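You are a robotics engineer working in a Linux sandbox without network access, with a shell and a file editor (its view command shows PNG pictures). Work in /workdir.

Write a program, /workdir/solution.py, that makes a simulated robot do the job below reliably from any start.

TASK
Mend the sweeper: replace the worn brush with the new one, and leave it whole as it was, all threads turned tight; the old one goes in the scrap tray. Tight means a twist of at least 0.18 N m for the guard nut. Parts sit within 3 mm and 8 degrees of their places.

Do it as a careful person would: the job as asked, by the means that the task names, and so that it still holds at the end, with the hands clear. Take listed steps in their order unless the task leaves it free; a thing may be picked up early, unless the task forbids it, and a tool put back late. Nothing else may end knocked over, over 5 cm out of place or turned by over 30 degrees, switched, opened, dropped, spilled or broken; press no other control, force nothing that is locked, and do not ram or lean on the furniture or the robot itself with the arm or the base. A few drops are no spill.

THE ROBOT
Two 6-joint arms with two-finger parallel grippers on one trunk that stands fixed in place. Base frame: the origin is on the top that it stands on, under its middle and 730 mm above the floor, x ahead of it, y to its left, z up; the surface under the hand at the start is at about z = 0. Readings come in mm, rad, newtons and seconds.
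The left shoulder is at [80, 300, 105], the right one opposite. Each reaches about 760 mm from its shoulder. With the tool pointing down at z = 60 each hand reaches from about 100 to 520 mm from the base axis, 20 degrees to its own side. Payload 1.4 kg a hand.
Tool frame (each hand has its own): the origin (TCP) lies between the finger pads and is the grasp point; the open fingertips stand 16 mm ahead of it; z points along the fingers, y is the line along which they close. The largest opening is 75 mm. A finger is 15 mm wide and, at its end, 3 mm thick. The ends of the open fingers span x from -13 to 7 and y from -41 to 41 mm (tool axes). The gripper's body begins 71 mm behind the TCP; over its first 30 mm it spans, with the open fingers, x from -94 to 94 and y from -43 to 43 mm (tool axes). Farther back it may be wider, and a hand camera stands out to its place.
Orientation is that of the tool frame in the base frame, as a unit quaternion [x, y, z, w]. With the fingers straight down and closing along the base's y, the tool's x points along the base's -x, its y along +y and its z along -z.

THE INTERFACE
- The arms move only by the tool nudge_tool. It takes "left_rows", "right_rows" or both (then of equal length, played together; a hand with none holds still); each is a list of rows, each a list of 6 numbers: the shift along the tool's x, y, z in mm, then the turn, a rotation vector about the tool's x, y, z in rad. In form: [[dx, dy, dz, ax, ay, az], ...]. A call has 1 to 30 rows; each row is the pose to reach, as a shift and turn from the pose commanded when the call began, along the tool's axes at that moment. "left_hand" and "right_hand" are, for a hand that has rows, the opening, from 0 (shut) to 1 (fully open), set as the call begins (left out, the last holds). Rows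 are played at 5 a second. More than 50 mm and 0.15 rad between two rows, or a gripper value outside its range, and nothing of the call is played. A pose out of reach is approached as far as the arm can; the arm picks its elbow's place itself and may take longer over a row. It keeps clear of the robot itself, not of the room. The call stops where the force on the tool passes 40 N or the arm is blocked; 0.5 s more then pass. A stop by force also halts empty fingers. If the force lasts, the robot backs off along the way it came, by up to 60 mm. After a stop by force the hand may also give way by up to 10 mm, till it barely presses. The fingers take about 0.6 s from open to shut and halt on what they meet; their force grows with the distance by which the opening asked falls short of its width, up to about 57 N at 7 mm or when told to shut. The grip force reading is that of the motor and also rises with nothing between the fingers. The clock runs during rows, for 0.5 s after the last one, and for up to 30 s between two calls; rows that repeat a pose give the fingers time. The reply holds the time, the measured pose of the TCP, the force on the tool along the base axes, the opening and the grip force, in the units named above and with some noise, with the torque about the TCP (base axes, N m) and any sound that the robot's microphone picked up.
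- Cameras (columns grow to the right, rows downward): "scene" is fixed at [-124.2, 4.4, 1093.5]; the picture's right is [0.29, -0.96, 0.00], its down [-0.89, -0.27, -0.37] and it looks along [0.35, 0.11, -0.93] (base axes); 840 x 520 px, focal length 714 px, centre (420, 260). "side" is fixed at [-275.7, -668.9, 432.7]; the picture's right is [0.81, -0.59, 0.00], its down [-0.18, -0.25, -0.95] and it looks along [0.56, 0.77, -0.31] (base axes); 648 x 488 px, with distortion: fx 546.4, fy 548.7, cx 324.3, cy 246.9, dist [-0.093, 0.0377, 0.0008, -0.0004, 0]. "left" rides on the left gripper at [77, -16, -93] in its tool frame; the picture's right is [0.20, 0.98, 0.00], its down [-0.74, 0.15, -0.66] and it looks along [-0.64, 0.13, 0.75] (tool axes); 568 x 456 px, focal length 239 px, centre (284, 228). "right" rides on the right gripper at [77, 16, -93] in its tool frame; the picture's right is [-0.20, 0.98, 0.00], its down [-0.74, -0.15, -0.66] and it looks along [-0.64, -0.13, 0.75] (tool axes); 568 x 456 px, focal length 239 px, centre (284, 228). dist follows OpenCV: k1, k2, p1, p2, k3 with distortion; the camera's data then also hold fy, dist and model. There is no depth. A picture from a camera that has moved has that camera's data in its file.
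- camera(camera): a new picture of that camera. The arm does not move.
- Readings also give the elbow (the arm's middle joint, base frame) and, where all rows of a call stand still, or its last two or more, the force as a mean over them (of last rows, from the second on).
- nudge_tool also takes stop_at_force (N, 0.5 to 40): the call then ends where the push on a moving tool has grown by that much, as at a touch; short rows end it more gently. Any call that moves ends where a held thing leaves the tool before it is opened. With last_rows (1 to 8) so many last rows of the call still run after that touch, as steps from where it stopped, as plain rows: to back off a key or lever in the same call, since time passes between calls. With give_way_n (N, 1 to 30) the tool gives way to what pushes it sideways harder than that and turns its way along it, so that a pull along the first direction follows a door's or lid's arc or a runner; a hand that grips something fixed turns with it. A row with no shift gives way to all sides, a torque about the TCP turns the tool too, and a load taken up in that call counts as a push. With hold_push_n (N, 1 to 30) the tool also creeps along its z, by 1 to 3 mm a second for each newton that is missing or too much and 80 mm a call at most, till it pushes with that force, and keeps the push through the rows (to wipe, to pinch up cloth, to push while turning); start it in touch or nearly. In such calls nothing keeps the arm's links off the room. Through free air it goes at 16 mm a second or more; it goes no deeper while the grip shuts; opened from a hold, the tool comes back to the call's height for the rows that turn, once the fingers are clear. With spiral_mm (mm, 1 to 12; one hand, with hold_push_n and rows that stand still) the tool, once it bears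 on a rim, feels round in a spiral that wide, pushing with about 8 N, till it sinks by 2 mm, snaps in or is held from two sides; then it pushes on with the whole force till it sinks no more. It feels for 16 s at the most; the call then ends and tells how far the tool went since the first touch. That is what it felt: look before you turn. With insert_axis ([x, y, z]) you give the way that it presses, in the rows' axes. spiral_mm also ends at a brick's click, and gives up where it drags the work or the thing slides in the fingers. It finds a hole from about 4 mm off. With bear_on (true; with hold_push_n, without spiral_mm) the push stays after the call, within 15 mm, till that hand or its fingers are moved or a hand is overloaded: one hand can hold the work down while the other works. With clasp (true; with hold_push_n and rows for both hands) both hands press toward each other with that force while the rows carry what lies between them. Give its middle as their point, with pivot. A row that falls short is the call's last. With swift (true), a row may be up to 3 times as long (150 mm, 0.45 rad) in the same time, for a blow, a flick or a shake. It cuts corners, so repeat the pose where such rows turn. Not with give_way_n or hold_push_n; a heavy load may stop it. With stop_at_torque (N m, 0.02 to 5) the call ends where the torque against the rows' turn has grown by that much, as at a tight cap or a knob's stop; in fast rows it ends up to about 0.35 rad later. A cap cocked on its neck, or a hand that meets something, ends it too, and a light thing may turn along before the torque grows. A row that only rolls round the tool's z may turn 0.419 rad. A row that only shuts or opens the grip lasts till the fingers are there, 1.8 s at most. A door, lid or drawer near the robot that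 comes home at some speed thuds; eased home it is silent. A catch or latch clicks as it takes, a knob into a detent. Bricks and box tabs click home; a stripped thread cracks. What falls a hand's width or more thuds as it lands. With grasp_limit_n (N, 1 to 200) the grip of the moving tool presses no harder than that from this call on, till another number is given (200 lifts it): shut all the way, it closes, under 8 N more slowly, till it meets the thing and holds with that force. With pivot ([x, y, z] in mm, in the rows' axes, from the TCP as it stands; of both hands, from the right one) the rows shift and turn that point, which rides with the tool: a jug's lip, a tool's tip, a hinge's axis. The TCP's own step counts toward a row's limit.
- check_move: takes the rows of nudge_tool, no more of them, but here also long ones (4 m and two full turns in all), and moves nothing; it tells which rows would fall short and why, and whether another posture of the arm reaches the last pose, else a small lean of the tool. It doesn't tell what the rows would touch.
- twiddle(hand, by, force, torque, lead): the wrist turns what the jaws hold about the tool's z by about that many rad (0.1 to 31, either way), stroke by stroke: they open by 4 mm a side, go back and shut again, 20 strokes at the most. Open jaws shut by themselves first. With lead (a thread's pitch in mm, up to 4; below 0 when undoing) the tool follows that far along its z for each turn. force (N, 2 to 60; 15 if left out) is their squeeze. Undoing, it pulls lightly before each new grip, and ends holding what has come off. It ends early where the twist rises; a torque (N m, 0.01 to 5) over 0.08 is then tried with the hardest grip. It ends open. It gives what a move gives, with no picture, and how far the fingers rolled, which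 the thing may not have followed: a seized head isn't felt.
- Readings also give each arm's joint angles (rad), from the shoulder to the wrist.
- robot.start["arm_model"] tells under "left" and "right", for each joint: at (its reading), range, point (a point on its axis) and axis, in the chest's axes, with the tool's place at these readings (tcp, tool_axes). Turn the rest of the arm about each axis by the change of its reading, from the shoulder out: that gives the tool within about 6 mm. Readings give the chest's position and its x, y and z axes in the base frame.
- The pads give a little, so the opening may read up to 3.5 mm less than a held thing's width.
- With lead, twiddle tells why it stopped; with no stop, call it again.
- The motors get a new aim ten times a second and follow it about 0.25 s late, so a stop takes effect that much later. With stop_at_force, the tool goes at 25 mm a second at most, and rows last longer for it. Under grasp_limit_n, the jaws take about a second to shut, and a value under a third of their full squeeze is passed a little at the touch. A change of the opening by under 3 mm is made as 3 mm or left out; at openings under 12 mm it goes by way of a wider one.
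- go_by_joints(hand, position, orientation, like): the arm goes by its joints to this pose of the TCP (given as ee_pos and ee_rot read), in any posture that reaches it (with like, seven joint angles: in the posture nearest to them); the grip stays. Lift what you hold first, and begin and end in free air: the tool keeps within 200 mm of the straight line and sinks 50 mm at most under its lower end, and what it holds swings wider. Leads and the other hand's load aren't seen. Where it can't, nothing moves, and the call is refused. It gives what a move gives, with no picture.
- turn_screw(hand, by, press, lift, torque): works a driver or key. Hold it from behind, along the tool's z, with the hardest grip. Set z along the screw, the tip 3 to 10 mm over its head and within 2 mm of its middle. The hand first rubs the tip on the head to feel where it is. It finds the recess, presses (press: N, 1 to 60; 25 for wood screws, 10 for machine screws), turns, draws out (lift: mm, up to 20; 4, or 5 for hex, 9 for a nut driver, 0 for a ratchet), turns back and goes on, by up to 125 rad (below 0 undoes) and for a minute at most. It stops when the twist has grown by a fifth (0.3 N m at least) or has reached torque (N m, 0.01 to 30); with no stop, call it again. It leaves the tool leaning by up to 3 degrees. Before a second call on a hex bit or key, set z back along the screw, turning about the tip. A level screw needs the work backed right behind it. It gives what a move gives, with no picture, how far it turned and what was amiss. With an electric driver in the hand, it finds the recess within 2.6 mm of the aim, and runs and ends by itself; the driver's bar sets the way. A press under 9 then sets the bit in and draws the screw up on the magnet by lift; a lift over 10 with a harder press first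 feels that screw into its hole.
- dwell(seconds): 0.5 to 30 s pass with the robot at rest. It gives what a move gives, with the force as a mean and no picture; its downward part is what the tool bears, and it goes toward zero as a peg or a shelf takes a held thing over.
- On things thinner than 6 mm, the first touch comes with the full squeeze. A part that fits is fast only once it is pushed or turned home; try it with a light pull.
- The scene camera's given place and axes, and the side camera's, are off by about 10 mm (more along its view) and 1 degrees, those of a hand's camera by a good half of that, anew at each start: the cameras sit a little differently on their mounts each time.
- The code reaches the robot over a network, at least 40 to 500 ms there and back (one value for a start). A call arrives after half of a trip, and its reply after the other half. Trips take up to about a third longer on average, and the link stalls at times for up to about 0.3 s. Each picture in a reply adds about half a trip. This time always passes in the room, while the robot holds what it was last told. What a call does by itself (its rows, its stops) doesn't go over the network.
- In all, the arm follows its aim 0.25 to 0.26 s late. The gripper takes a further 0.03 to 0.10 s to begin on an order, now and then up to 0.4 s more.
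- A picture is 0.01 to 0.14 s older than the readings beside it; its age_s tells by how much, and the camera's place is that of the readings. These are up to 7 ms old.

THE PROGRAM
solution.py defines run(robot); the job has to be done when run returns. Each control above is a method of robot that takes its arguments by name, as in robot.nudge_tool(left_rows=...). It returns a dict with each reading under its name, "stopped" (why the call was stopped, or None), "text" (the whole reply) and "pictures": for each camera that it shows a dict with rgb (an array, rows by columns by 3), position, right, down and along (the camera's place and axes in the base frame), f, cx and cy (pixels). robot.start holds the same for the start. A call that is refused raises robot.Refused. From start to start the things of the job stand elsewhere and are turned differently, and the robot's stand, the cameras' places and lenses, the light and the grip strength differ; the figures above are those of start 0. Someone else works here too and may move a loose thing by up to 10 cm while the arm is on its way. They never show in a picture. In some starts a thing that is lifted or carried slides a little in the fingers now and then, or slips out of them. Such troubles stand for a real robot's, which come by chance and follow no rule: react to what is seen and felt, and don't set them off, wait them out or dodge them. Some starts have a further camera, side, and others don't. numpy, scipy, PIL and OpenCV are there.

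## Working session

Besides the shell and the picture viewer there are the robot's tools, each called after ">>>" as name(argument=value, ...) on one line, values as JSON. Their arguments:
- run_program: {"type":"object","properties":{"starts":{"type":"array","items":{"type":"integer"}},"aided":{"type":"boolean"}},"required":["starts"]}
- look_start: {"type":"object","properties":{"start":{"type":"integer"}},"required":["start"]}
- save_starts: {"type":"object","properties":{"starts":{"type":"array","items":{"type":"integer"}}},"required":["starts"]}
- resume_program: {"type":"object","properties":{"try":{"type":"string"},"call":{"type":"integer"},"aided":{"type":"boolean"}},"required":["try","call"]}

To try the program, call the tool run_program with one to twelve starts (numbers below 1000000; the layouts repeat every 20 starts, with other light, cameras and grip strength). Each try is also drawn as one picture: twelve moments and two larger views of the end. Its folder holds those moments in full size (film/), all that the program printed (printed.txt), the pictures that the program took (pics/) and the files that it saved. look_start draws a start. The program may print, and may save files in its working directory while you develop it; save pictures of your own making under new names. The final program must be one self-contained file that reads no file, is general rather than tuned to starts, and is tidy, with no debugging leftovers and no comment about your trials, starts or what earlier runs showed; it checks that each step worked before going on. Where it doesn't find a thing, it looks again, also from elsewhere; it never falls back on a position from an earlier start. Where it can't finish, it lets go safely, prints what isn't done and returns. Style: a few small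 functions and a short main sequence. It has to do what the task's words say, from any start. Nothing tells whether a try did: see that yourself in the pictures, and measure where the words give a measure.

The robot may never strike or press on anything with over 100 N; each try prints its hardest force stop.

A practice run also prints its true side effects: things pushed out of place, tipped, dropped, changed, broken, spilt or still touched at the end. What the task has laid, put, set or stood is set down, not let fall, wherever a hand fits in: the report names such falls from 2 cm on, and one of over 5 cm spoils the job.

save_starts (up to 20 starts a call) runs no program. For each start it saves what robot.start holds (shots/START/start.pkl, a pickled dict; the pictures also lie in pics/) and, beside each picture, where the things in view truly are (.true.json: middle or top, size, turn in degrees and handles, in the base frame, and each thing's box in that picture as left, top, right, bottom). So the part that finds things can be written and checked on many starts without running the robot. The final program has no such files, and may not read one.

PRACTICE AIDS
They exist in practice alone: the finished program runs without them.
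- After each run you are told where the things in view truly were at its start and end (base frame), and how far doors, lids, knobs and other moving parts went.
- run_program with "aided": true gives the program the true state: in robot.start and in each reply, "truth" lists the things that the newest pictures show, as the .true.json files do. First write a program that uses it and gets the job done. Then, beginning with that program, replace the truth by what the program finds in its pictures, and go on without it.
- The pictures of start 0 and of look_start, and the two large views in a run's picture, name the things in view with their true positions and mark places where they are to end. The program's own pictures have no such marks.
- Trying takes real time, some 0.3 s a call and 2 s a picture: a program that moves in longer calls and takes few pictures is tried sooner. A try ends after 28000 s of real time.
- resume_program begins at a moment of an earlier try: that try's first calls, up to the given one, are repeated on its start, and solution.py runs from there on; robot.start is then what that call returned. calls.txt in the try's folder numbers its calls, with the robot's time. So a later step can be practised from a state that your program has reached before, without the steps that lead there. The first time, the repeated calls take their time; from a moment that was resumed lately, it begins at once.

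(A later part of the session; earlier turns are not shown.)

```bash
cd /workdir && wc -l src/*.py && cat src/10_geom.py src/20_fit.py src/30_shapes.py
```

```text
   53 src/10_geom.py
  210 src/20_fit.py
   78 src/30_shapes.py
  188 src/40_arm.py
  185 src/50_bench.py
  254 src/60_moves.py
  118 src/70_nuts.py
   94 src/80_job.py
 1180 total
from itertools import product

import cv2
import numpy as np
from scipy.ndimage import map_coordinates
from scipy.spatial.transform import Rotation

inv, norm = np.linalg.inv, np.linalg.norm
X, Y, Z = np.eye(3)


# ---------------------------------------------------------------- poses (4 x 4 matrices, mm)

def pose(position=(0, 0, 0), turn=(0, 0, 0)):
    T = np.eye(4)
    T[:3, :3] = cv2.Rodrigues(np.array(turn, float))[0]
    T[:3, 3] = position
    return T


def frame(position, axes):
    return pose(position, Rotation.from_matrix(axes).as_rotvec())


def turn_of(T):
    return Rotation.from_matrix(T[:3, :3]).as_rotvec()


def yaw_of(T):
    return np.arctan2(-T[0, 1], T[1, 1])


def upright(T):
    return pose(T[:3, 3], yaw_of(T) * Z)


def place(T, points):
    return np.asarray(points, float) @ T[:3, :3].T + T[:3, 3]


def above(T, height):
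    return pose(height * Z) @ T


def apart(A, B):
    """The distance between two poses as seen from above."""
    return norm((A - B)[:2, 3])


def unit(v):
    return v / np.maximum(norm(v, axis=-1, keepdims=True), 1e-9)


# ---------------------------------------------------------------- outlines and their fit to a picture
# An outline is an array of rows: point (3), tangent (3), colour channel, sign.  With sign +1 the
# channel is higher to the left of the tangent, as the camera sees it.  ANY takes every change of colour.

GREY, WARM, GREEN, RED, ANY = range(5)
CHANNELS = np.float32([[0.33, 0.33, 0.33], [0.7, 0, -0.7], [-0.7, 1, -0.3], [0.7, -0.7, 0], [0.33, 0.33, 0.33]])


def stroke(a, b, channel, sign=1, gap=3.0, trim=1.5):
    a, b = np.array(a, float), np.array(b, float)
    length = norm(b - a)
    n = max(2, int(length / gap))
    along = np.linspace(min(trim, length / 3), length - min(trim, length / 3), n)[:, None]
    tangent = (b - a) / length
    return np.hstack([a + along * tangent, np.tile([*tangent, channel, sign], (n, 1))])


def corners(x, y, z, half_x, half_y):
    return np.array([[x + i * half_x, y + j * half_y, z] for i, j in ((1, -1), (1, 1), (-1, 1), (-1, -1))], float)


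def loop(points, channel, sign=1, gap=3.0):
    return np.vstack([stroke(a, b, channel, sign, gap) for a, b in zip(points, np.roll(points, -1, 0))])


def ring(centre, radius, channel, sign, n):
    a = (np.arange(n) + 0.5) * 2 * np.pi / n
    c, s, o = np.cos(a), np.sin(a), np.zeros(n)
    return np.c_[centre + radius * np.c_[c, s, o], -s, c, o, o + channel, o + sign]


def cylinder(eye, radius, low, high, channel, sign, lid=False):
    """The outline of what shows of a cylinder's side, about z; with lid, together with its top."""
    bearing, half = np.arctan2(eye[1], eye[0]), np.arccos(min(radius / norm(eye[:2]), 1))
    rows = []
    for end, z in ((-1, low), (1, high)):
        foot = radius * np.array([np.cos(bearing + end * half), np.sin(bearing + end * half), 0])
        behind = lid and end > 0
        rim = ring(z * Z, radius, channel, sign * (1 if behind else -end), 48)
        rows += [stroke(foot + low * Z, foot + high * Z, channel, sign * end),
                 rim[(rim[:, :2] @ eye[:2] > radius ** 2) != behind]]
    return np.vstack(rows)


def moved(T, outline):
    return np.c_[place(T, outline[:, :3]), outline[:, 3:6] @ T[:3, :3].T, outline[:, 6:]]


class View:
    """One picture; `eye` is the camera's pose, `hidden` marks the pixels that the hand covers."""

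    def __init__(self, picture):
        self.rgb = picture["rgb"]
        self.f, self.centre = picture["f"], np.array([picture["cx"], picture["cy"]])
        self.eye = frame(picture["position"], np.c_[picture["right"], picture["down"], picture["along"]])
        self.smooth = cv2.GaussianBlur(self.rgb.astype(np.float32), (0, 0), 0.6)
        self.hidden = np.zeros(self.rgb.shape[:2], np.uint8)

    def pixels(self, in_camera):
        return in_camera[..., :2] / np.maximum(in_camera[..., 2:], 1.0) * self.f + self.centre

    def project(self, points):
        return self.pixels(place(inv(self.eye), points))

    def cover(self, hulls):
        mask = np.zeros_like(self.hidden)
        for hull in hulls:
            if place(inv(self.eye), hull)[:, 2].max() > 20:
                at = np.clip(self.project(hull), -3000, 3000).round().astype(np.int32)
                cv2.fillConvexPoly(mask, cv2.convexHull(at), 1)
        return cv2.dilate(mask, np.ones((7, 7), np.uint8))

    def shows(self, pixels):
        h, w = self.hidden.shape
        u, v = np.clip(pixels[..., 0], 0, w - 1).astype(int), np.clip(pixels[..., 1], 0, h - 1).astype(int)
        return (u > 2) & (u < w - 3) & (v > 2) & (v < h - 3) & (self.hidden[v, u] == 0)

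    def colours(self, pixels):
        at = [pixels[..., 1] - 0.5, pixels[..., 0] - 0.5]
        return np.stack([map_coordinates(self.smooth[..., c], at, order=1, mode="nearest") for c in range(3)], -1)

    def tinted(self, tint, points):
        """Which of the points have the tint, and which show at all."""
        pixels = self.project(points)
        seen = self.shows(pixels) & (place(inv(self.eye), points)[..., 2] > 20)
        levels = (self.colours(pixels) + 4) / np.percentile(self.smooth[..., 1], 85)
        return tint(*np.moveaxis(levels, -1, 0)) & seen, seen

    def trace(self, outline):
        """Pixels and uphill normals of an outline that is given in the camera's frame."""
        at = self.pixels(outline[:, :3])
        tangent = unit(self.pixels(outline[:, :3] + 0.1 * outline[:, 3:6]) - at)
        return at, tangent[:, ::-1] * [1, -1] * outline[:, 7:]

    def edges(self, at, normal, channel, reach):
        """The steepest rise along each normal: its offset in pixels and its contrast."""
        steps = np.arange(-reach - 1.5, reach + 1.6, 0.5)
        side = normal[:, None, None, ::-1] * [1, -1] * np.array([-1, 0, 1])[:, None]
        profile = self.colours(at[:, None, None] + steps[:, None, None] * normal[:, None, None] + side).mean(2)
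        change, steps, channel = profile[:, 4:] - profile[:, :-4], steps[2:-2], channel.astype(int)[:, None]
        rise = np.where(channel == ANY, 0.4 * norm(change, axis=2), (change * CHANNELS[channel]).sum(2))
        rows, i = np.arange(len(at)), np.argmax(rise * (1 - 0.4 * (steps / (reach + 0.5)) ** 2), 1)
        i = np.clip(i, 1, len(steps) - 2)
        a, b, c = rise[rows, i - 1], rise[rows, i], rise[rows, i + 1]
        offset = steps[i] + 0.5 * np.clip(0.5 * (a - c) / np.minimum(a - 2 * b + c, -1e-6), -1, 1)
        return offset, b / (self.colours(at).mean(1) + 20)


class Fit:
    """Fits the pose of a shape near a guess.  `shape(eye)` gives its outline as seen from that point of
    its own frame; `slack` is the guess's uncertainty along and about the shape's axes."""

    def __init__(self, view, shape, guess, slack, reaches=(6, 4, 2.5, 2), shift=None):
        self.view, self.shape, self.guess, self.slack = view, shape, guess, np.array(slack, float)
        self.x = np.zeros(6)
        for reach in reaches:
            self.refine(reach, shift)
            shift = None
        self.pose = self.pose_at(self.x)

    def pose_at(self, x):
        return self.guess @ pose(x[:3] * self.slack[:3], x[3:] * self.slack[3:])

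    def refine(self, reach, shift):
        view, to_camera = self.view, inv(self.view.eye)
        T = to_camera @ self.pose_at(self.x)
        outline = self.shape(inv(T)[:3, 3])
        at, normal = view.trace(moved(T, outline))
        if shift is not None:
            at = shift(at)
        seen = view.shows(at) & (place(T, outline[:, :3])[:, 2] > 20)
        outline, at, normal = outline[seen], at[seen], normal[seen]
        offset, contrast = view.edges(at, normal, outline[:, 6], reach)
        target, trust = at + offset[:, None] * normal, np.clip((contrast - 0.02) / 0.08, 0, 1)

        def misses(x):
            return ((view.pixels(place(to_camera @ self.pose_at(x), outline[:, :3])) - target) * normal).sum(1)

        for spread in reach * np.array([3 if shift else 0.6, 0.6, 0.3, 0.2]):
            miss = misses(self.x)
            slope = np.array([(misses(self.x + 1e-3 * e) - miss) / 1e-3 for e in np.eye(6)])
            weight = trust / (1 + (miss / spread) ** 2) ** 2 / max(0.6, spread) ** 2
            self.firmness = slope * weight @ slope.T + np.eye(6)
            self.x = self.x - np.linalg.solve(self.firmness, slope * weight @ miss + self.x)
        self.outline, self.miss = outline, misses(self.x)
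        self.hits = (abs(self.miss) < 1.0) & (trust > 0.3)
        self.count, self.share = int(self.hits.sum()), self.hits.sum() / max(len(outline), 1)


def likely_shifts(view, outline, radius, keep):
    """Shifts, turns and zooms of the picture that lay the outline on edges, the best first."""
    at, normal = view.trace(moved(inv(view.eye), outline))
    near = np.all(abs(at - view.centre) < view.centre + radius, 1)
    at, normal, channel = at[near][::2], normal[near][::2], outline[near, 6][::2].astype(int)
    if len(at) < 8:
        return []
    soft = np.moveaxis(cv2.GaussianBlur(view.smooth, (0, 0), 1.8) @ CHANNELS.T, 2, 0)
    dv, du = np.array(np.gradient(soft, axis=(1, 2))) / (soft[GREY] + 20) * (view.hidden == 0)
    scale = 0.015 + np.hypot(du, dv)
    pad = ((0, 0), (3 * radius + 40,) * 2, (3 * radius + 40,) * 2)
    du, dv = np.pad(du / scale, pad), np.pad(dv / scale, pad)
    middle, found = at.mean(0), []
    for angle in (-0.07, -0.035, 0, 0.035, 0.07):
        for zoom in (0.94, 0.97, 1, 1.03, 1.06):
            M = zoom * pose(turn=angle * Z)[:2, :2]
            score = 0
            for (u, v), n, c in zip(((at - middle) @ M + middle).astype(int) + pad[1][0], normal, channel):
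                window = c, slice(v - radius, v + radius + 1, 2), slice(u - radius, u + radius + 1, 2)
                score = score + np.maximum(n[0] * du[window] + n[1] * dv[window], -1 if c == ANY else 0) ** 2
            v, u = np.unravel_index(np.argmax(score), score.shape)
            found.append((score[v, u], M, middle + 2 * np.array([u, v]) - radius))
    found.sort(key=lambda f: -f[0])
    return [lambda p, M=M, to=to: (p - middle) @ M + to for _, M, to in found[:keep]]


def search(view, shape, guess, slack, radius=40):
    """A fit from a rough guess."""
    outline = moved(guess, shape(place(inv(guess), view.eye[:3, 3])))
    shifts = [None] + likely_shifts(view, outline, radius, 4)
    return max((Fit(view, shape, guess, slack, (7, 6, 4, 2.5, 2), s) for s in shifts), key=lambda f: f.count)


def grid(half_x, half_y, step):
    x, y = (np.arange(-int(half / step), int(half / step) + 1) * step for half in (half_x, half_y))
    return np.stack(np.meshgrid(x, y, [0]), -1)[:, :, 0]


def mean_under(field, footprint):
    return cv2.filter2D(np.float32(field), -1, np.float32(footprint / footprint.sum()), borderType=cv2.BORDER_CONSTANT)


def spot(view, tint, half, around, radius):
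    """Level poses near a point at which a footprint covers pixels of that tint, the best first."""
    step, is_round = float(np.clip(half[0] / 7, 1.5, 6)), half[0] == half[1]
    points, cells = around + grid(*[radius + half[1]] * 2, step), grid(*[norm(half[:2]) + 4 * step] * 2, step)
    tinted, seen = view.tinted(tint, points)
    yaws, scores = [0] if is_round else np.radians(np.arange(-88, 90, 4)), []
    for yaw in yaws:
        local = abs(place(pose(turn=-yaw * Z), cells))
        beyond = norm(local, axis=-1) - half[0] if is_round else (local - half)[..., :2].max(-1)
        border = (beyond > step) & (beyond < 4 * step)
        scores.append(mean_under(tinted - 0.25 * seen, beyond < 0) - 0.5 * mean_under(tinted, border))
    best, found = np.max(scores, 0) * (norm(points - around, axis=-1) < radius), []
    while best.max() > 0.12 and len(found) < (8 if is_round else 3):
        i = np.unravel_index(np.argmax(best), best.shape)
        found.append(pose(points[i], yaws[np.argmax([score[i] for score in scores])] * Z))
        best[norm(points - points[i], axis=-1) < max(half[1], 20)] = 0
    return found


# ---------------------------------------------------------------- shapes
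# The sweeper's frame lies on the table under its middle, y along the brush and the label at -x.
# A part has its frame in its centre, with y along its length.

DECK, DECK_RADIUS, STUD = 72.0, 162.0, 97.0
FIXTURES = [(pose((x, s * y, DECK)), half) for s in (1, -1) for x, y, half in ((-32, 142, (30, 11, 25)), (0, STUD, (3, 3, 18)))]
FINGER = np.array([[-53.2, 2.3, -36.9], [-7.95, -0.45, 13.3], [3.55, 0.35, 16.0], [4.6, 2.65, 15.5],
                   [4.75, 7.5, -11.9], [4.65, 24.8, -52.9]])
FINGER_ROOT = np.array([[5, 30, -62], [5, 32, -80], [-60, 32, -80], [-60, 0, -80], [5, 0, -80]])
DECK_MARKS = np.vstack(
    [loop(corners(-100, 0, DECK, 25.2, 45.3), GREY), loop(corners(76.1, 0, DECK, 28.4, 55.6), GREY, -1, 5)]
    + [loop(corners(131.1, s * 42, DECK, 9.6, 9.5), WARM) for s in (1, -1)]
    + [loop(corners(x, s * y, DECK, 4, 8), GREY, -1) for x, y in ((76.2, 128.2), (122.2, 85.1)) for s in (1, -1)]
    + [ring([-100.2, s * 110.3, DECK + 1], 3.9, GREY, 1, 8) for s in (1, -1)])
WELL = loop(corners(0, 0, DECK, 29.7, 71.2), GREY, -1)
DECK_RIM = ring([0, 0, DECK - 0.3], DECK_RADIUS + 0.1, GREY, -1, 160)


def deck(eye):
    far_side = ((eye[:2] - DECK_RIM[:, :2]) * DECK_RIM[:, :2]).sum(1) < -10 * DECK_RADIUS
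    return np.vstack([DECK_MARKS, DECK_RIM[far_side]])


def slab(eye, half, channel):
    top = corners(0, 0, half[2], *half[:2])
    sides = [(a, b, 2 * half[2] * Z * ((eye - a) @ np.cross(b - a, Z) > 0)) for a, b in zip(top, np.roll(top, -1, 0))]
    return np.vstack([stroke(a - drop, b - drop, channel) for a, b, drop in sides])


def guard_outline(eye):
    return np.vstack([slab(eye, (29, 110, 4.5), WARM), loop(corners(0, 0, 4.5, 17.8, 71.2), WARM, -1)])


def tray_outline(eye):
    return slab(eye, (55, 115, 15), RED)


def nut_outline(eye):
    return np.vstack([cylinder(eye, 12.6, -5.6, 5.7, GREY, -1, lid=True), ring(6 * Z, 3, GREY, -1, 16)])


def brush_outline(channel, sign=1):
    def outline(eye):
        lying = pose(turn=-np.pi / 2 * X)
        eye = place(inv(lying), eye)
        rows, end, toward = [cylinder(eye, 16, -69, 69, channel, sign)], np.sign(eye[2]), unit(eye[:2])
        if abs(eye[2]) > 76:
            rim, pin = ring(68.3 * end * Z, 14.9, channel, sign * end, 48), ring(68.3 * end * Z, 4.8, channel, -sign * end, 20)
            behind = rim[:, :2] @ toward
            rows += [rim[(behind < 0) & (behind > -13.5)], pin[pin[:, :2] @ toward > 0]]
        return moved(lying, np.vstack(rows))
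    return outline


def finger_points(points, width, side):
    return (points + [0, width / 2, 0]) * [1, side, 1]


def fingers(width):
    rows = []
    for side in (-1, 1):
        p = finger_points(FINGER, width, side)
        rows += [stroke(a, b, GREY, side, gap=2.0, trim=1.0) for a, b in zip(p, p[1:])]
    return np.vstack(rows)


def box(half):
    return np.vstack([corners(0, 0, z, *half[:2]) for z in (-half[2], half[2])])


def hand_hulls(width):
    hulls = [box((42, 70, 15)) + [-18, 0, -86]]
    for side in (-1, 1):
        p = finger_points(np.vstack([FINGER, FINGER_ROOT]), width, side)
        hulls += [p[:5], p[[0, 1, *range(4, len(p))]]]
    return hulls
```

```bash
cd /workdir && cat src/40_arm.py src/50_bench.py
```

```text
# ---------------------------------------------------------------- an arm

DOWN = np.diag([-1.0, 1.0, -1.0, 1.0])
ERROR_SPREAD = np.r_[np.radians([1.2, 1.4, 1.4, 1.4, 1.2, 2.5]), 12, 12, 1.5, np.radians(1.5)]
ERROR_DRIFT = np.r_[np.radians([0.25, 0.15, 0.2, 0.2, 0.2, 0.2]), 0.4, 0.4, 0.3, np.radians(0.05)]
MOUNT_SLACK = [5, 5, 8, 0.006, 0.006, 0.008]
WIGGLE = np.outer([1, -0.85, 0.7, -0.6, 0.5, -0.4, 0.3, -0.2, 0.1, 0], np.radians([0.9, 0.9, 1.1, 1.45, 1.8, 1.8]))


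class Trouble(Exception):
    """A step didn't work."""


def hand_pose(point, yaw, lean=0.0):
    """Fingers down at that point; lean tips them towards the yaw's direction."""
    return pose(point, yaw * Z) @ pose(turn=-lean * Y) @ DOWN


def step_between(A, B):
    D = inv(A) @ B
    return np.r_[D[:3, 3], turn_of(D)]


class Arm:
    """Goals are true poses.  `error` holds the joints' offsets and the arm's misplacement (x, y, z, yaw),
    learnt from the hand camera's pictures of the sweeper; `aim` is the pose last commanded."""

    def __init__(self, robot, name):
        self.robot, self.name, self.side = robot, name, 1 if name == "left" else -1
        model, chest = robot.start["arm_model"][name], np.array(robot.start["chest position"])
        self.real = [i for i, axis in enumerate(model["axis"]) if norm(axis) > 0.5]
        self.rest, self.limits, self.axes, self.pivots = (
            np.array(model[key], float)[self.real] for key in ("at", "range", "axis", "point"))
        self.axes, self.pivots = unit(self.axes), self.pivots + chest
        self.rest_pose = frame(model["tcp"] + chest, np.array(model["tool_axes"]).T)
        self.error, self.doubt = np.zeros(10), np.diag(ERROR_SPREAD ** 2)
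        self.load, self.held, self.sag = None, None, np.zeros(3)
        self.take(robot.start)
        self.aim = self.reading
        self.mount = self.given_mount = inv(self.reading) @ View(robot.start["pictures"][name]).eye
        self.mount_fits = []

    def take(self, reply):
        get = lambda key: np.array(reply[f"{self.name}_{key}"], float)
        self.reading = pose(get("ee_pos"), Rotation.from_quat(get("ee_rot")).as_rotvec())
        self.joints, self.width = get("joint angles")[self.real], float(get("width"))
        self.twist, self.squeeze = get("ft_torque")[2], float(get("gripper_force"))
        self.force = get("ft_force")  #D

    def chain(self, joints):
        T, axes, pivots = np.eye(4), [], []
        for axis, pivot, angle in zip(self.axes, self.pivots, joints - self.rest):
            axes.append(T[:3, :3] @ axis)
            pivots.append(place(T, pivot))
            link = pose(turn=axis * angle)
            link[:3, 3] = pivot - link[:3, :3] @ pivot
            T = T @ link
        T = T @ self.rest_pose
        return T, np.hstack([np.cross(axes, T[:3, 3] - pivots), axes]).T

    def stand(self, error=None):
        error = self.error if error is None else error
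        return pose(error[6:9], error[9] * Z)

    def true_pose(self, error=None):
        error = self.error if error is None else error
        return self.stand(error) @ self.chain(self.joints + error[:6])[0] @ inv(self.chain(self.joints)[0]) @ self.reading

    def solve(self, goal):
        """Joint readings for a goal, and how far (rad) they are from any limit."""
        goal = inv(self.stand()) @ goal
        joints, way = self.rest.copy(), goal[:3, 3] - self.pivots[0]
        joints[0] += np.arctan2(way[1], way[0]) * self.axes[0, 2]
        across = inv(self.chain(joints)[0])[:3, :3] @ goal[:3, :3]
        roll = np.arctan2(across[1, 0] - across[0, 1], across[0, 0] + across[1, 1])
        joints[5] += roll * np.sign(self.axes[5] @ self.rest_pose[:3, 2])
        for _ in range(25):
            T, slope = self.chain(joints)
            miss = np.r_[goal[:3, 3] - T[:3, 3], cv2.Rodrigues(goal[:3, :3] @ T[:3, :3].T)[0].ravel()]
            if norm(miss[:3]) + 200 * norm(miss[3:]) < 0.02:
                joints = joints - self.error[:6]
                joints[5] = (joints[5] + np.pi) % (2 * np.pi) - np.pi
                room = np.minimum(joints - self.limits[:, 0], self.limits[:, 1] - joints)
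                return joints, min(room.min(), 0.5 * room[2] - 0.1)
            step = np.linalg.solve(slope, miss)
            joints = joints + step * min(1, 0.4 / abs(step).max())
        return joints, -1.0

    def room(self, *goals):
        return min(self.solve(goal)[1] for goal in goals)

    def joints_for(self, goal):
        joints, room = self.solve(goal)
        if room < -0.02:
            raise Trouble(f"the {self.name} arm can't reach {goal[:3, 3].round()}")
        return joints

    def play(self, aims, opening=None, **options):
        """Plays the aims, in short enough rows; tells whether a stop that was asked for ended them."""
        path, longest = [], 2.9 if options.get("swift") else 0.97
        for A, B in zip([self.aim, *aims], aims):
            step = step_between(A, B)
            n = int(max(norm(step[:3]) / 50, norm(step[3:]) / 0.15) / longest) + 1
            path += [A @ pose(*np.split(step * (i + 1) / n, 2)) for i in range(n)]
        if opening is not None:
            options[f"{self.name}_hand"] = float(np.clip(opening / 75, 0, 1))
        for i in range(0, len(path), 30):
            options[f"{self.name}_rows"] = [step_between(self.aim, aim).tolist() for aim in path[i:i + 30]]
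            reply = self.robot.nudge_tool(**options)
            self.take(reply)
            self.aim = self.reading if reply["stopped"] else path[i:i + 30][-1]
            if self.load and (self.width < self.load.width - 4.5 or "left the tool" in str(reply["stopped"])):
                raise self.unload().lost("slipped out")
            if reply["stopped"] and not {"stop_at_force", "stop_at_torque"} & set(options):
                raise Trouble(f"the {self.name} arm {reply['stopped']}")
            if reply["stopped"]:
                return True
        return False

    def unload(self):
        part, self.load, self.sag = self.load, None, np.zeros(3)
        part.pose = upright(self.true_pose() @ self.held)
        return part

    def aim_for(self, joints):
        return pose(self.sag) @ self.chain(joints)[0]

    def follow(self, goals, opening=None, **options):
        return self.play([self.aim_for(self.joints_for(goal)) for goal in goals], opening, **options)

    def go(self, goal, opening=None, pace=20.0, shake=0.0, wiggle=0.0, **options):
        """Goes by the joints at that pace (mm a row).  A shake on the way and a fading wiggle at the end
        free them of their friction."""
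        joints, here = self.joints_for(goal), pose(-self.sag) @ self.aim
        end = self.chain(joints)[0]
        start = self.joints + np.linalg.solve(self.chain(self.joints)[1], np.r_[
            here[:3, 3] - self.reading[:3, 3], turn_of(here @ inv(self.reading))])
        n = int(max(norm(end[:3, 3] - here[:3, 3]), abs(joints - start).max() * 220) / pace) + 1
        aims = [self.aim_for(start + (joints - start) * i / n + shake * WIGGLE[0] * (-1) ** (n + 1 - i)) for i in range(1, n + 1)]
        for aim, level in zip(aims, np.linspace(here[2, 3], end[2, 3], n + 1)[1:] * (not shake)):
            aim[2, 3] = max(aim[2, 3], level)
        if wiggle:
            aims += [self.aim_for(joints + wiggle * row) for row in WIGGLE]
        return self.play(aims, opening, **options)

    def settle(self, goal):
        """Comes to rest at a goal in free air, and notes how far the arm hangs off its aim there."""
        self.go(goal, pace=8, wiggle=1.0)
        dbg('  settle', (self.aim - self.reading)[:3, 3].round(1), self.sag.round(1))  #D
        self.sag = self.sag + 0.6 * (np.clip((self.aim - self.reading)[:3, 3], -8, 8) - self.sag)

    def grip(self, opening):
        self.play([self.aim] * 4, opening)

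    def shot(self):
        return self.robot.camera(camera=self.name)["pictures"][self.name]

    def situate(self, view):
        view.tool = self.true_pose()
        view.eye = view.tool @ self.mount
        view.hidden = view.cover([place(view.tool, hull) for hull in hand_hulls(self.width)])
        return view

    def calibrate_camera(self, picture):
        """Finds the camera's true place on the hand from the outline of the fingers."""
        view, outline = View(picture), moved(inv(self.given_mount), fingers(self.width))
        fit = search(view, lambda eye: outline, view.eye, MOUNT_SLACK, 30)
        dbg('mount', self.name, fit.count, round(fit.share, 2), (fit.x * MOUNT_SLACK)[:3].round(1))  #D
        if fit.share > 0.6:
            self.mount_fits.append(fit)
            fits = self.mount_fits
            x = np.linalg.solve(sum(f.firmness for f in fits), sum(f.firmness @ f.x for f in fits)) * MOUNT_SLACK
            self.mount = self.given_mount @ inv(pose(x[:3], x[3:]))

    def learn(self, fit):
        """Updates the arm's error from a fit of a thing that is known to stand at the fit's guess."""
        def seen_at(error):
            return step_between(fit.guess, fit.view.tool @ inv(self.true_pose(error)) @ fit.guess) / fit.slack

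        here = seen_at(self.error)
        slope = np.array([(seen_at(self.error + 1e-3 * spread * e) - here) / (1e-3 * spread)
                          for spread, e in zip(ERROR_SPREAD, np.eye(10))]).T
        doubt = self.doubt + np.diag(ERROR_DRIFT ** 2)
        gain = doubt @ slope.T @ inv(slope @ doubt @ slope.T + 4 * inv(fit.firmness))
        self.error = self.error + gain @ (fit.x - here)
        self.doubt = doubt - gain @ slope @ doubt


# ---------------------------------------------------------------- the things, and where they are

SLIDES = [(y, tilt) for y in (-12, -6, 0, 6, 12) for tilt in (-0.12, 0, 0.12)]
FLIP = pose(turn=np.pi * Z)


def orange(r, g, b):
    return (r > 1.4 * g) & (g > 1.35 * b)


def red(r, g, b):
    return (r > 1.6 * g) & (g < 1.35 * b)


def green(r, g, b):
    return (g > 1.2 * r) & (g > 1.12 * b)


def brown(r, g, b):
    return (r > 1.13 * b) & (r < 1.4 * g) & (r > g) & (g > 0.17) & (g < 0.65)


def black(r, g, b):
    return 150 * g < 0.8 * cv2.medianBlur(np.uint8(np.minimum(150 * g, 255)), 41)


class Part:
    """`home` is its place in the sweeper's frame and `turns` leave it looking the same.  In a grip, `tip` is
    the fingertips' height and `width` the fingers' reading; they come and go at `opening`."""

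    def __init__(self, name, half, tint, outline, home=None, turns=(), tip=0.0, width=0.0, opening=0.0):
        self.name, self.half, self.tint, self.outline, self.home = name, np.array(half, float), tint, outline, home
        self.turns, self.tip, self.width, self.opening = turns, tip, width, opening
        self.is_round, self.rolls = half[0] == half[1], half[0] == half[2]
        self.pose, self.sure = None, False

    def lost(self, why):
        self.sure = False
        return Trouble(f"the {self.name} {why}")

    def hull(self):
        return place(self.pose, box(self.half))

    def grip(self, lean, along=0.0):
        """The hand in the part's frame."""
        T = hand_pose((0, 0, 0), np.pi / 2, lean)
        lowest = place(T, FINGER[1:3] * [1, 0, 1])[:, 2].min()
        return pose(np.array([0, along, self.tip]) - [*place(T, [-3, 0, 10])[:2], lowest]) @ T


class Nut(Part):
    """`height` is how far up its stud it has been turned."""

    def __init__(self, arm):
        spins = [pose(turn=a * Z) for a in np.radians(np.arange(0, 360, 15))]
        super().__init__(f"{arm.name} nut", (13, 13, 6), black, nut_outline, (0, arm.side * STUD, DECK + 15), spins, -3.5, 24.4, 44)
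        self.height = 0.0


def brush(name, tint, channel):
    rolls = [flip @ pose(turn=roll * Y) for flip in (pose(), FLIP) for roll in np.radians([0, 8, -8, 16, -16])]
    return Part(name, (17, 70, 17), tint, brush_outline(channel), (0, 0, DECK - 5.3), rolls, -6, 32.2, 44)


class Bench:
    """The arms and the things.  All poses are in a frame that stays with the sweeper if that slides."""

    def __init__(self, robot):
        self.robot = robot
        self.arms = self.left, self.right = Arm(robot, "left"), Arm(robot, "right")
        self.guard = Part("guard", (29, 110, 4.5), orange, guard_outline, (0, 0, DECK + 4.5), [pose(), FLIP], -3, 56.5, 75)
        self.nuts = {arm: Nut(arm) for arm in self.arms}
        self.worn, self.new = brush("worn brush", brown, ANY), brush("new brush", green, GREEN)
        self.tray = Part("scrap tray", (55, 115, 15), red, tray_outline)
        self.parts = [self.guard, *self.nuts.values(), self.worn, self.new]
        self.sweeper, self.sure, self.busy = None, False, self.left

    def on_sweeper(self, point):
        return self.sweeper @ pose(point)

    def over_deck(self, T):
        return apart(T, self.sweeper) < DECK_RADIUS

    def holder(self, part):
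        return next((arm for arm in self.arms if arm.load is part), None)

    def closed(self):
        guard = self.guard
        return guard.pose is None or guard.sure and not self.holder(guard) and apart(guard.pose, self.sweeper) < 4

    def outline(self, eye):
        if not self.closed():
            return np.vstack([deck(eye), WELL])
        T = pose(self.guard.home) if self.guard.pose is None else inv(self.sweeper) @ self.guard.pose
        return np.vstack([deck(eye), moved(T, guard_outline(place(inv(T), eye)))])

    def spot_sweeper(self, view):
        """Searches a picture for the sweeper, and tells whether it is there; what lies on it goes along."""
        guesses = [] if self.sweeper is None else [self.sweeper]
        if self.closed():
            guards = spot(view, orange, self.guard.half, np.array([360, 0, DECK + 9]), 300)
            guesses += [above(guess, -DECK - 9) for guess in guards]
        fits = [search(view, self.outline, guess, [40, 40, 15, 0.05, 0.05, 0.1], 80 if guess is self.sweeper else 24)
                for guess in guesses]
        fit = max(fits, key=lambda f: f.count, default=None)
        dbg('spot_sweeper', fit and (fit.count, round(fit.share, 2), pv(fit.pose)))  #D
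        if not fit or fit.share < 0.45 or fit.count < 100:
            return False
        new = pose(place(fit.pose, DECK * Z) * [1, 1, 0], yaw_of(fit.pose) * Z)
        for part in self.parts:
            if part.pose is not None and self.over_deck(part.pose):
                part.pose = new @ inv(self.sweeper) @ part.pose
        self.sweeper = new
        return True

    def look(self, arm):
        """A picture from the hand, which also tells where the hand truly is and how its load sits."""
        view = arm.situate(View(arm.shot()))
        if arm.load:
            arm.load.pose = view.tool @ arm.held
        in_the_way = [part for part in self.parts if part.sure and not (part is self.guard and self.closed())]
        view.hidden |= view.cover([part.hull() for part in in_the_way])
        fit = Fit(view, self.outline, self.sweeper, [6, 6, 6, 0.03, 0.03, 0.03], (9, 6, 4, 2.5, 2))
        must_show = len(fit.outline) > 100 and self.over_deck(view.tool)
        if must_show and fit.share < 0.75:
            fit = max(fit, search(view, self.outline, self.sweeper, [15, 15, 15, 0.08, 0.08, 0.08]), key=lambda f: f.count)
        _m = self.sweeper @ inv(fit.pose) @ view.tool; _p = view.tool  #D
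        keep(view, arm.name, S=self.sweeper, parts={p.name: p.pose for p in self.parts + [self.tray]}, held=arm.held if arm.load else None, load=arm.load and arm.load.name, closed=self.closed(), width=arm.width)  #D
        dbg('look', len(_LOG) - 1, arm.name[0], fit.count, round(fit.share, 2), 'surprise', (_m[:3, 3] - _p[:3, 3]).round(1), np.degrees(turn_of(_m @ inv(_p))).round(1), 'at', place(inv(self.sweeper), view.tool[:3, 3]).round(1))  #D
        if fit.count > 70 and fit.share > 0.55:
            arm.learn(fit)
        elif must_show:
            self.sure = False
            raise Trouble("the sweeper wasn't where it had been")
        arm.situate(view)
        _LOG[-1].update(eye=view.eye.copy(), tool=view.tool, hidden=np.packbits(view.hidden))  #D
        if arm.load:
            self.check_load(arm, view)
        return view

    def check_load(self, arm, view):
        part, guess = arm.load, view.tool @ arm.held
        still = Fit(view, part.outline, guess, [0.3, 0.3, 0.2, 0.004, 1e-4, 0.004], (3, 2))
        starts = [guess] + [guess @ pose(y * Y, tilt * X) for y, tilt in SLIDES if still.share < 0.65]
        slid = max((Fit(view, part.outline, T, [1, 5, 3, 0.06, 1e-4, 0.02], (10, 7, 5, 3, 2)) for T in starts), key=lambda f: f.count)
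        dbg('  load', part.name, still.count, round(still.share, 2), (still.x * still.slack)[:3].round(1), '|', slid.count, pv(inv(guess) @ slid.pose), 'at', pv(inv(self.sweeper) @ upright(guess)))  #D
        if slid.share > 0.55 and slid.count > (1.25 if part.is_round else 1.08) * still.count:
            arm.held = inv(view.tool) @ slid.pose
            dbg('  SLID')  #D
        part.pose = view.tool @ arm.held

    def refit(self, view, part, guess):
        """The best fit of the part near a guess; on the deck it is first tried lying level at the guess's height."""
        spin = 1e-4 if part.is_round else 0.08
        level, loose = [8, 8, 0.5, 0.003, 1e-4, spin], [8, 8, 6, 0.08, 1e-4 if part.rolls else 0.08, spin]
        fit = Fit(view, part.outline, guess, level if self.over_deck(guess) else loose, (9, 6, 4, 2.5, 2))
        if fit.share < 0.72:
            fit = max(fit, search(view, part.outline, guess, loose, 24), key=lambda f: f.count)
        fit.good = fit.share > 0.6 and fit.count > 25
        if part is self.worn:
            tinted, seen = view.tinted(brown, place(fit.pose, grid(6, 60, 6)))
            fit.good = fit.share > 0.45 and fit.count > 40 and tinted.sum() > 0.5 * seen.sum()
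            dbg('    tint', tinted.sum(), seen.sum())  #D
        dbg('  refit', part.name, fit.good, fit.count, round(fit.share, 2), pv(inv(guess) @ fit.pose), 'at', pv(inv(self.sweeper) @ fit.pose))  #D
        return fit

    def locate(self, view, part):
        """Updates the part's pose from a picture; tells whether it was found."""
        fits = [] if part.pose is None else [self.refit(view, part, part.pose)]
        if not (part.sure and fits[0].good):
            guesses = spot(view, part.tint, part.half, view.tool[:3, 3] * [1, 1, 0] + part.half[2] * Z, 270)
            guesses = [guess for guess in guesses if not self.over_deck(guess)]
            if part.home:
                guesses += [self.on_sweeper(part.home)]
                guesses += spot(view, part.tint, part.half, self.sweeper[:3, 3] + (DECK + part.half[2]) * Z, DECK_RADIUS)
            fits += [self.refit(view, part, guess) for guess in guesses]
        twins = [nut.pose for nut in self.nuts.values() if part.is_round and nut is not part]
        fits = [fit for fit in fits if fit.good and all(apart(fit.pose, twin) > 20 for twin in twins)]
        part.sure = bool(fits)
        if fits:
            part.pose = max(fits, key=lambda f: f.share).pose
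        dbg('  locate', part.name, part.sure and pv(inv(self.sweeper) @ part.pose))  #D
        return part.sure
```

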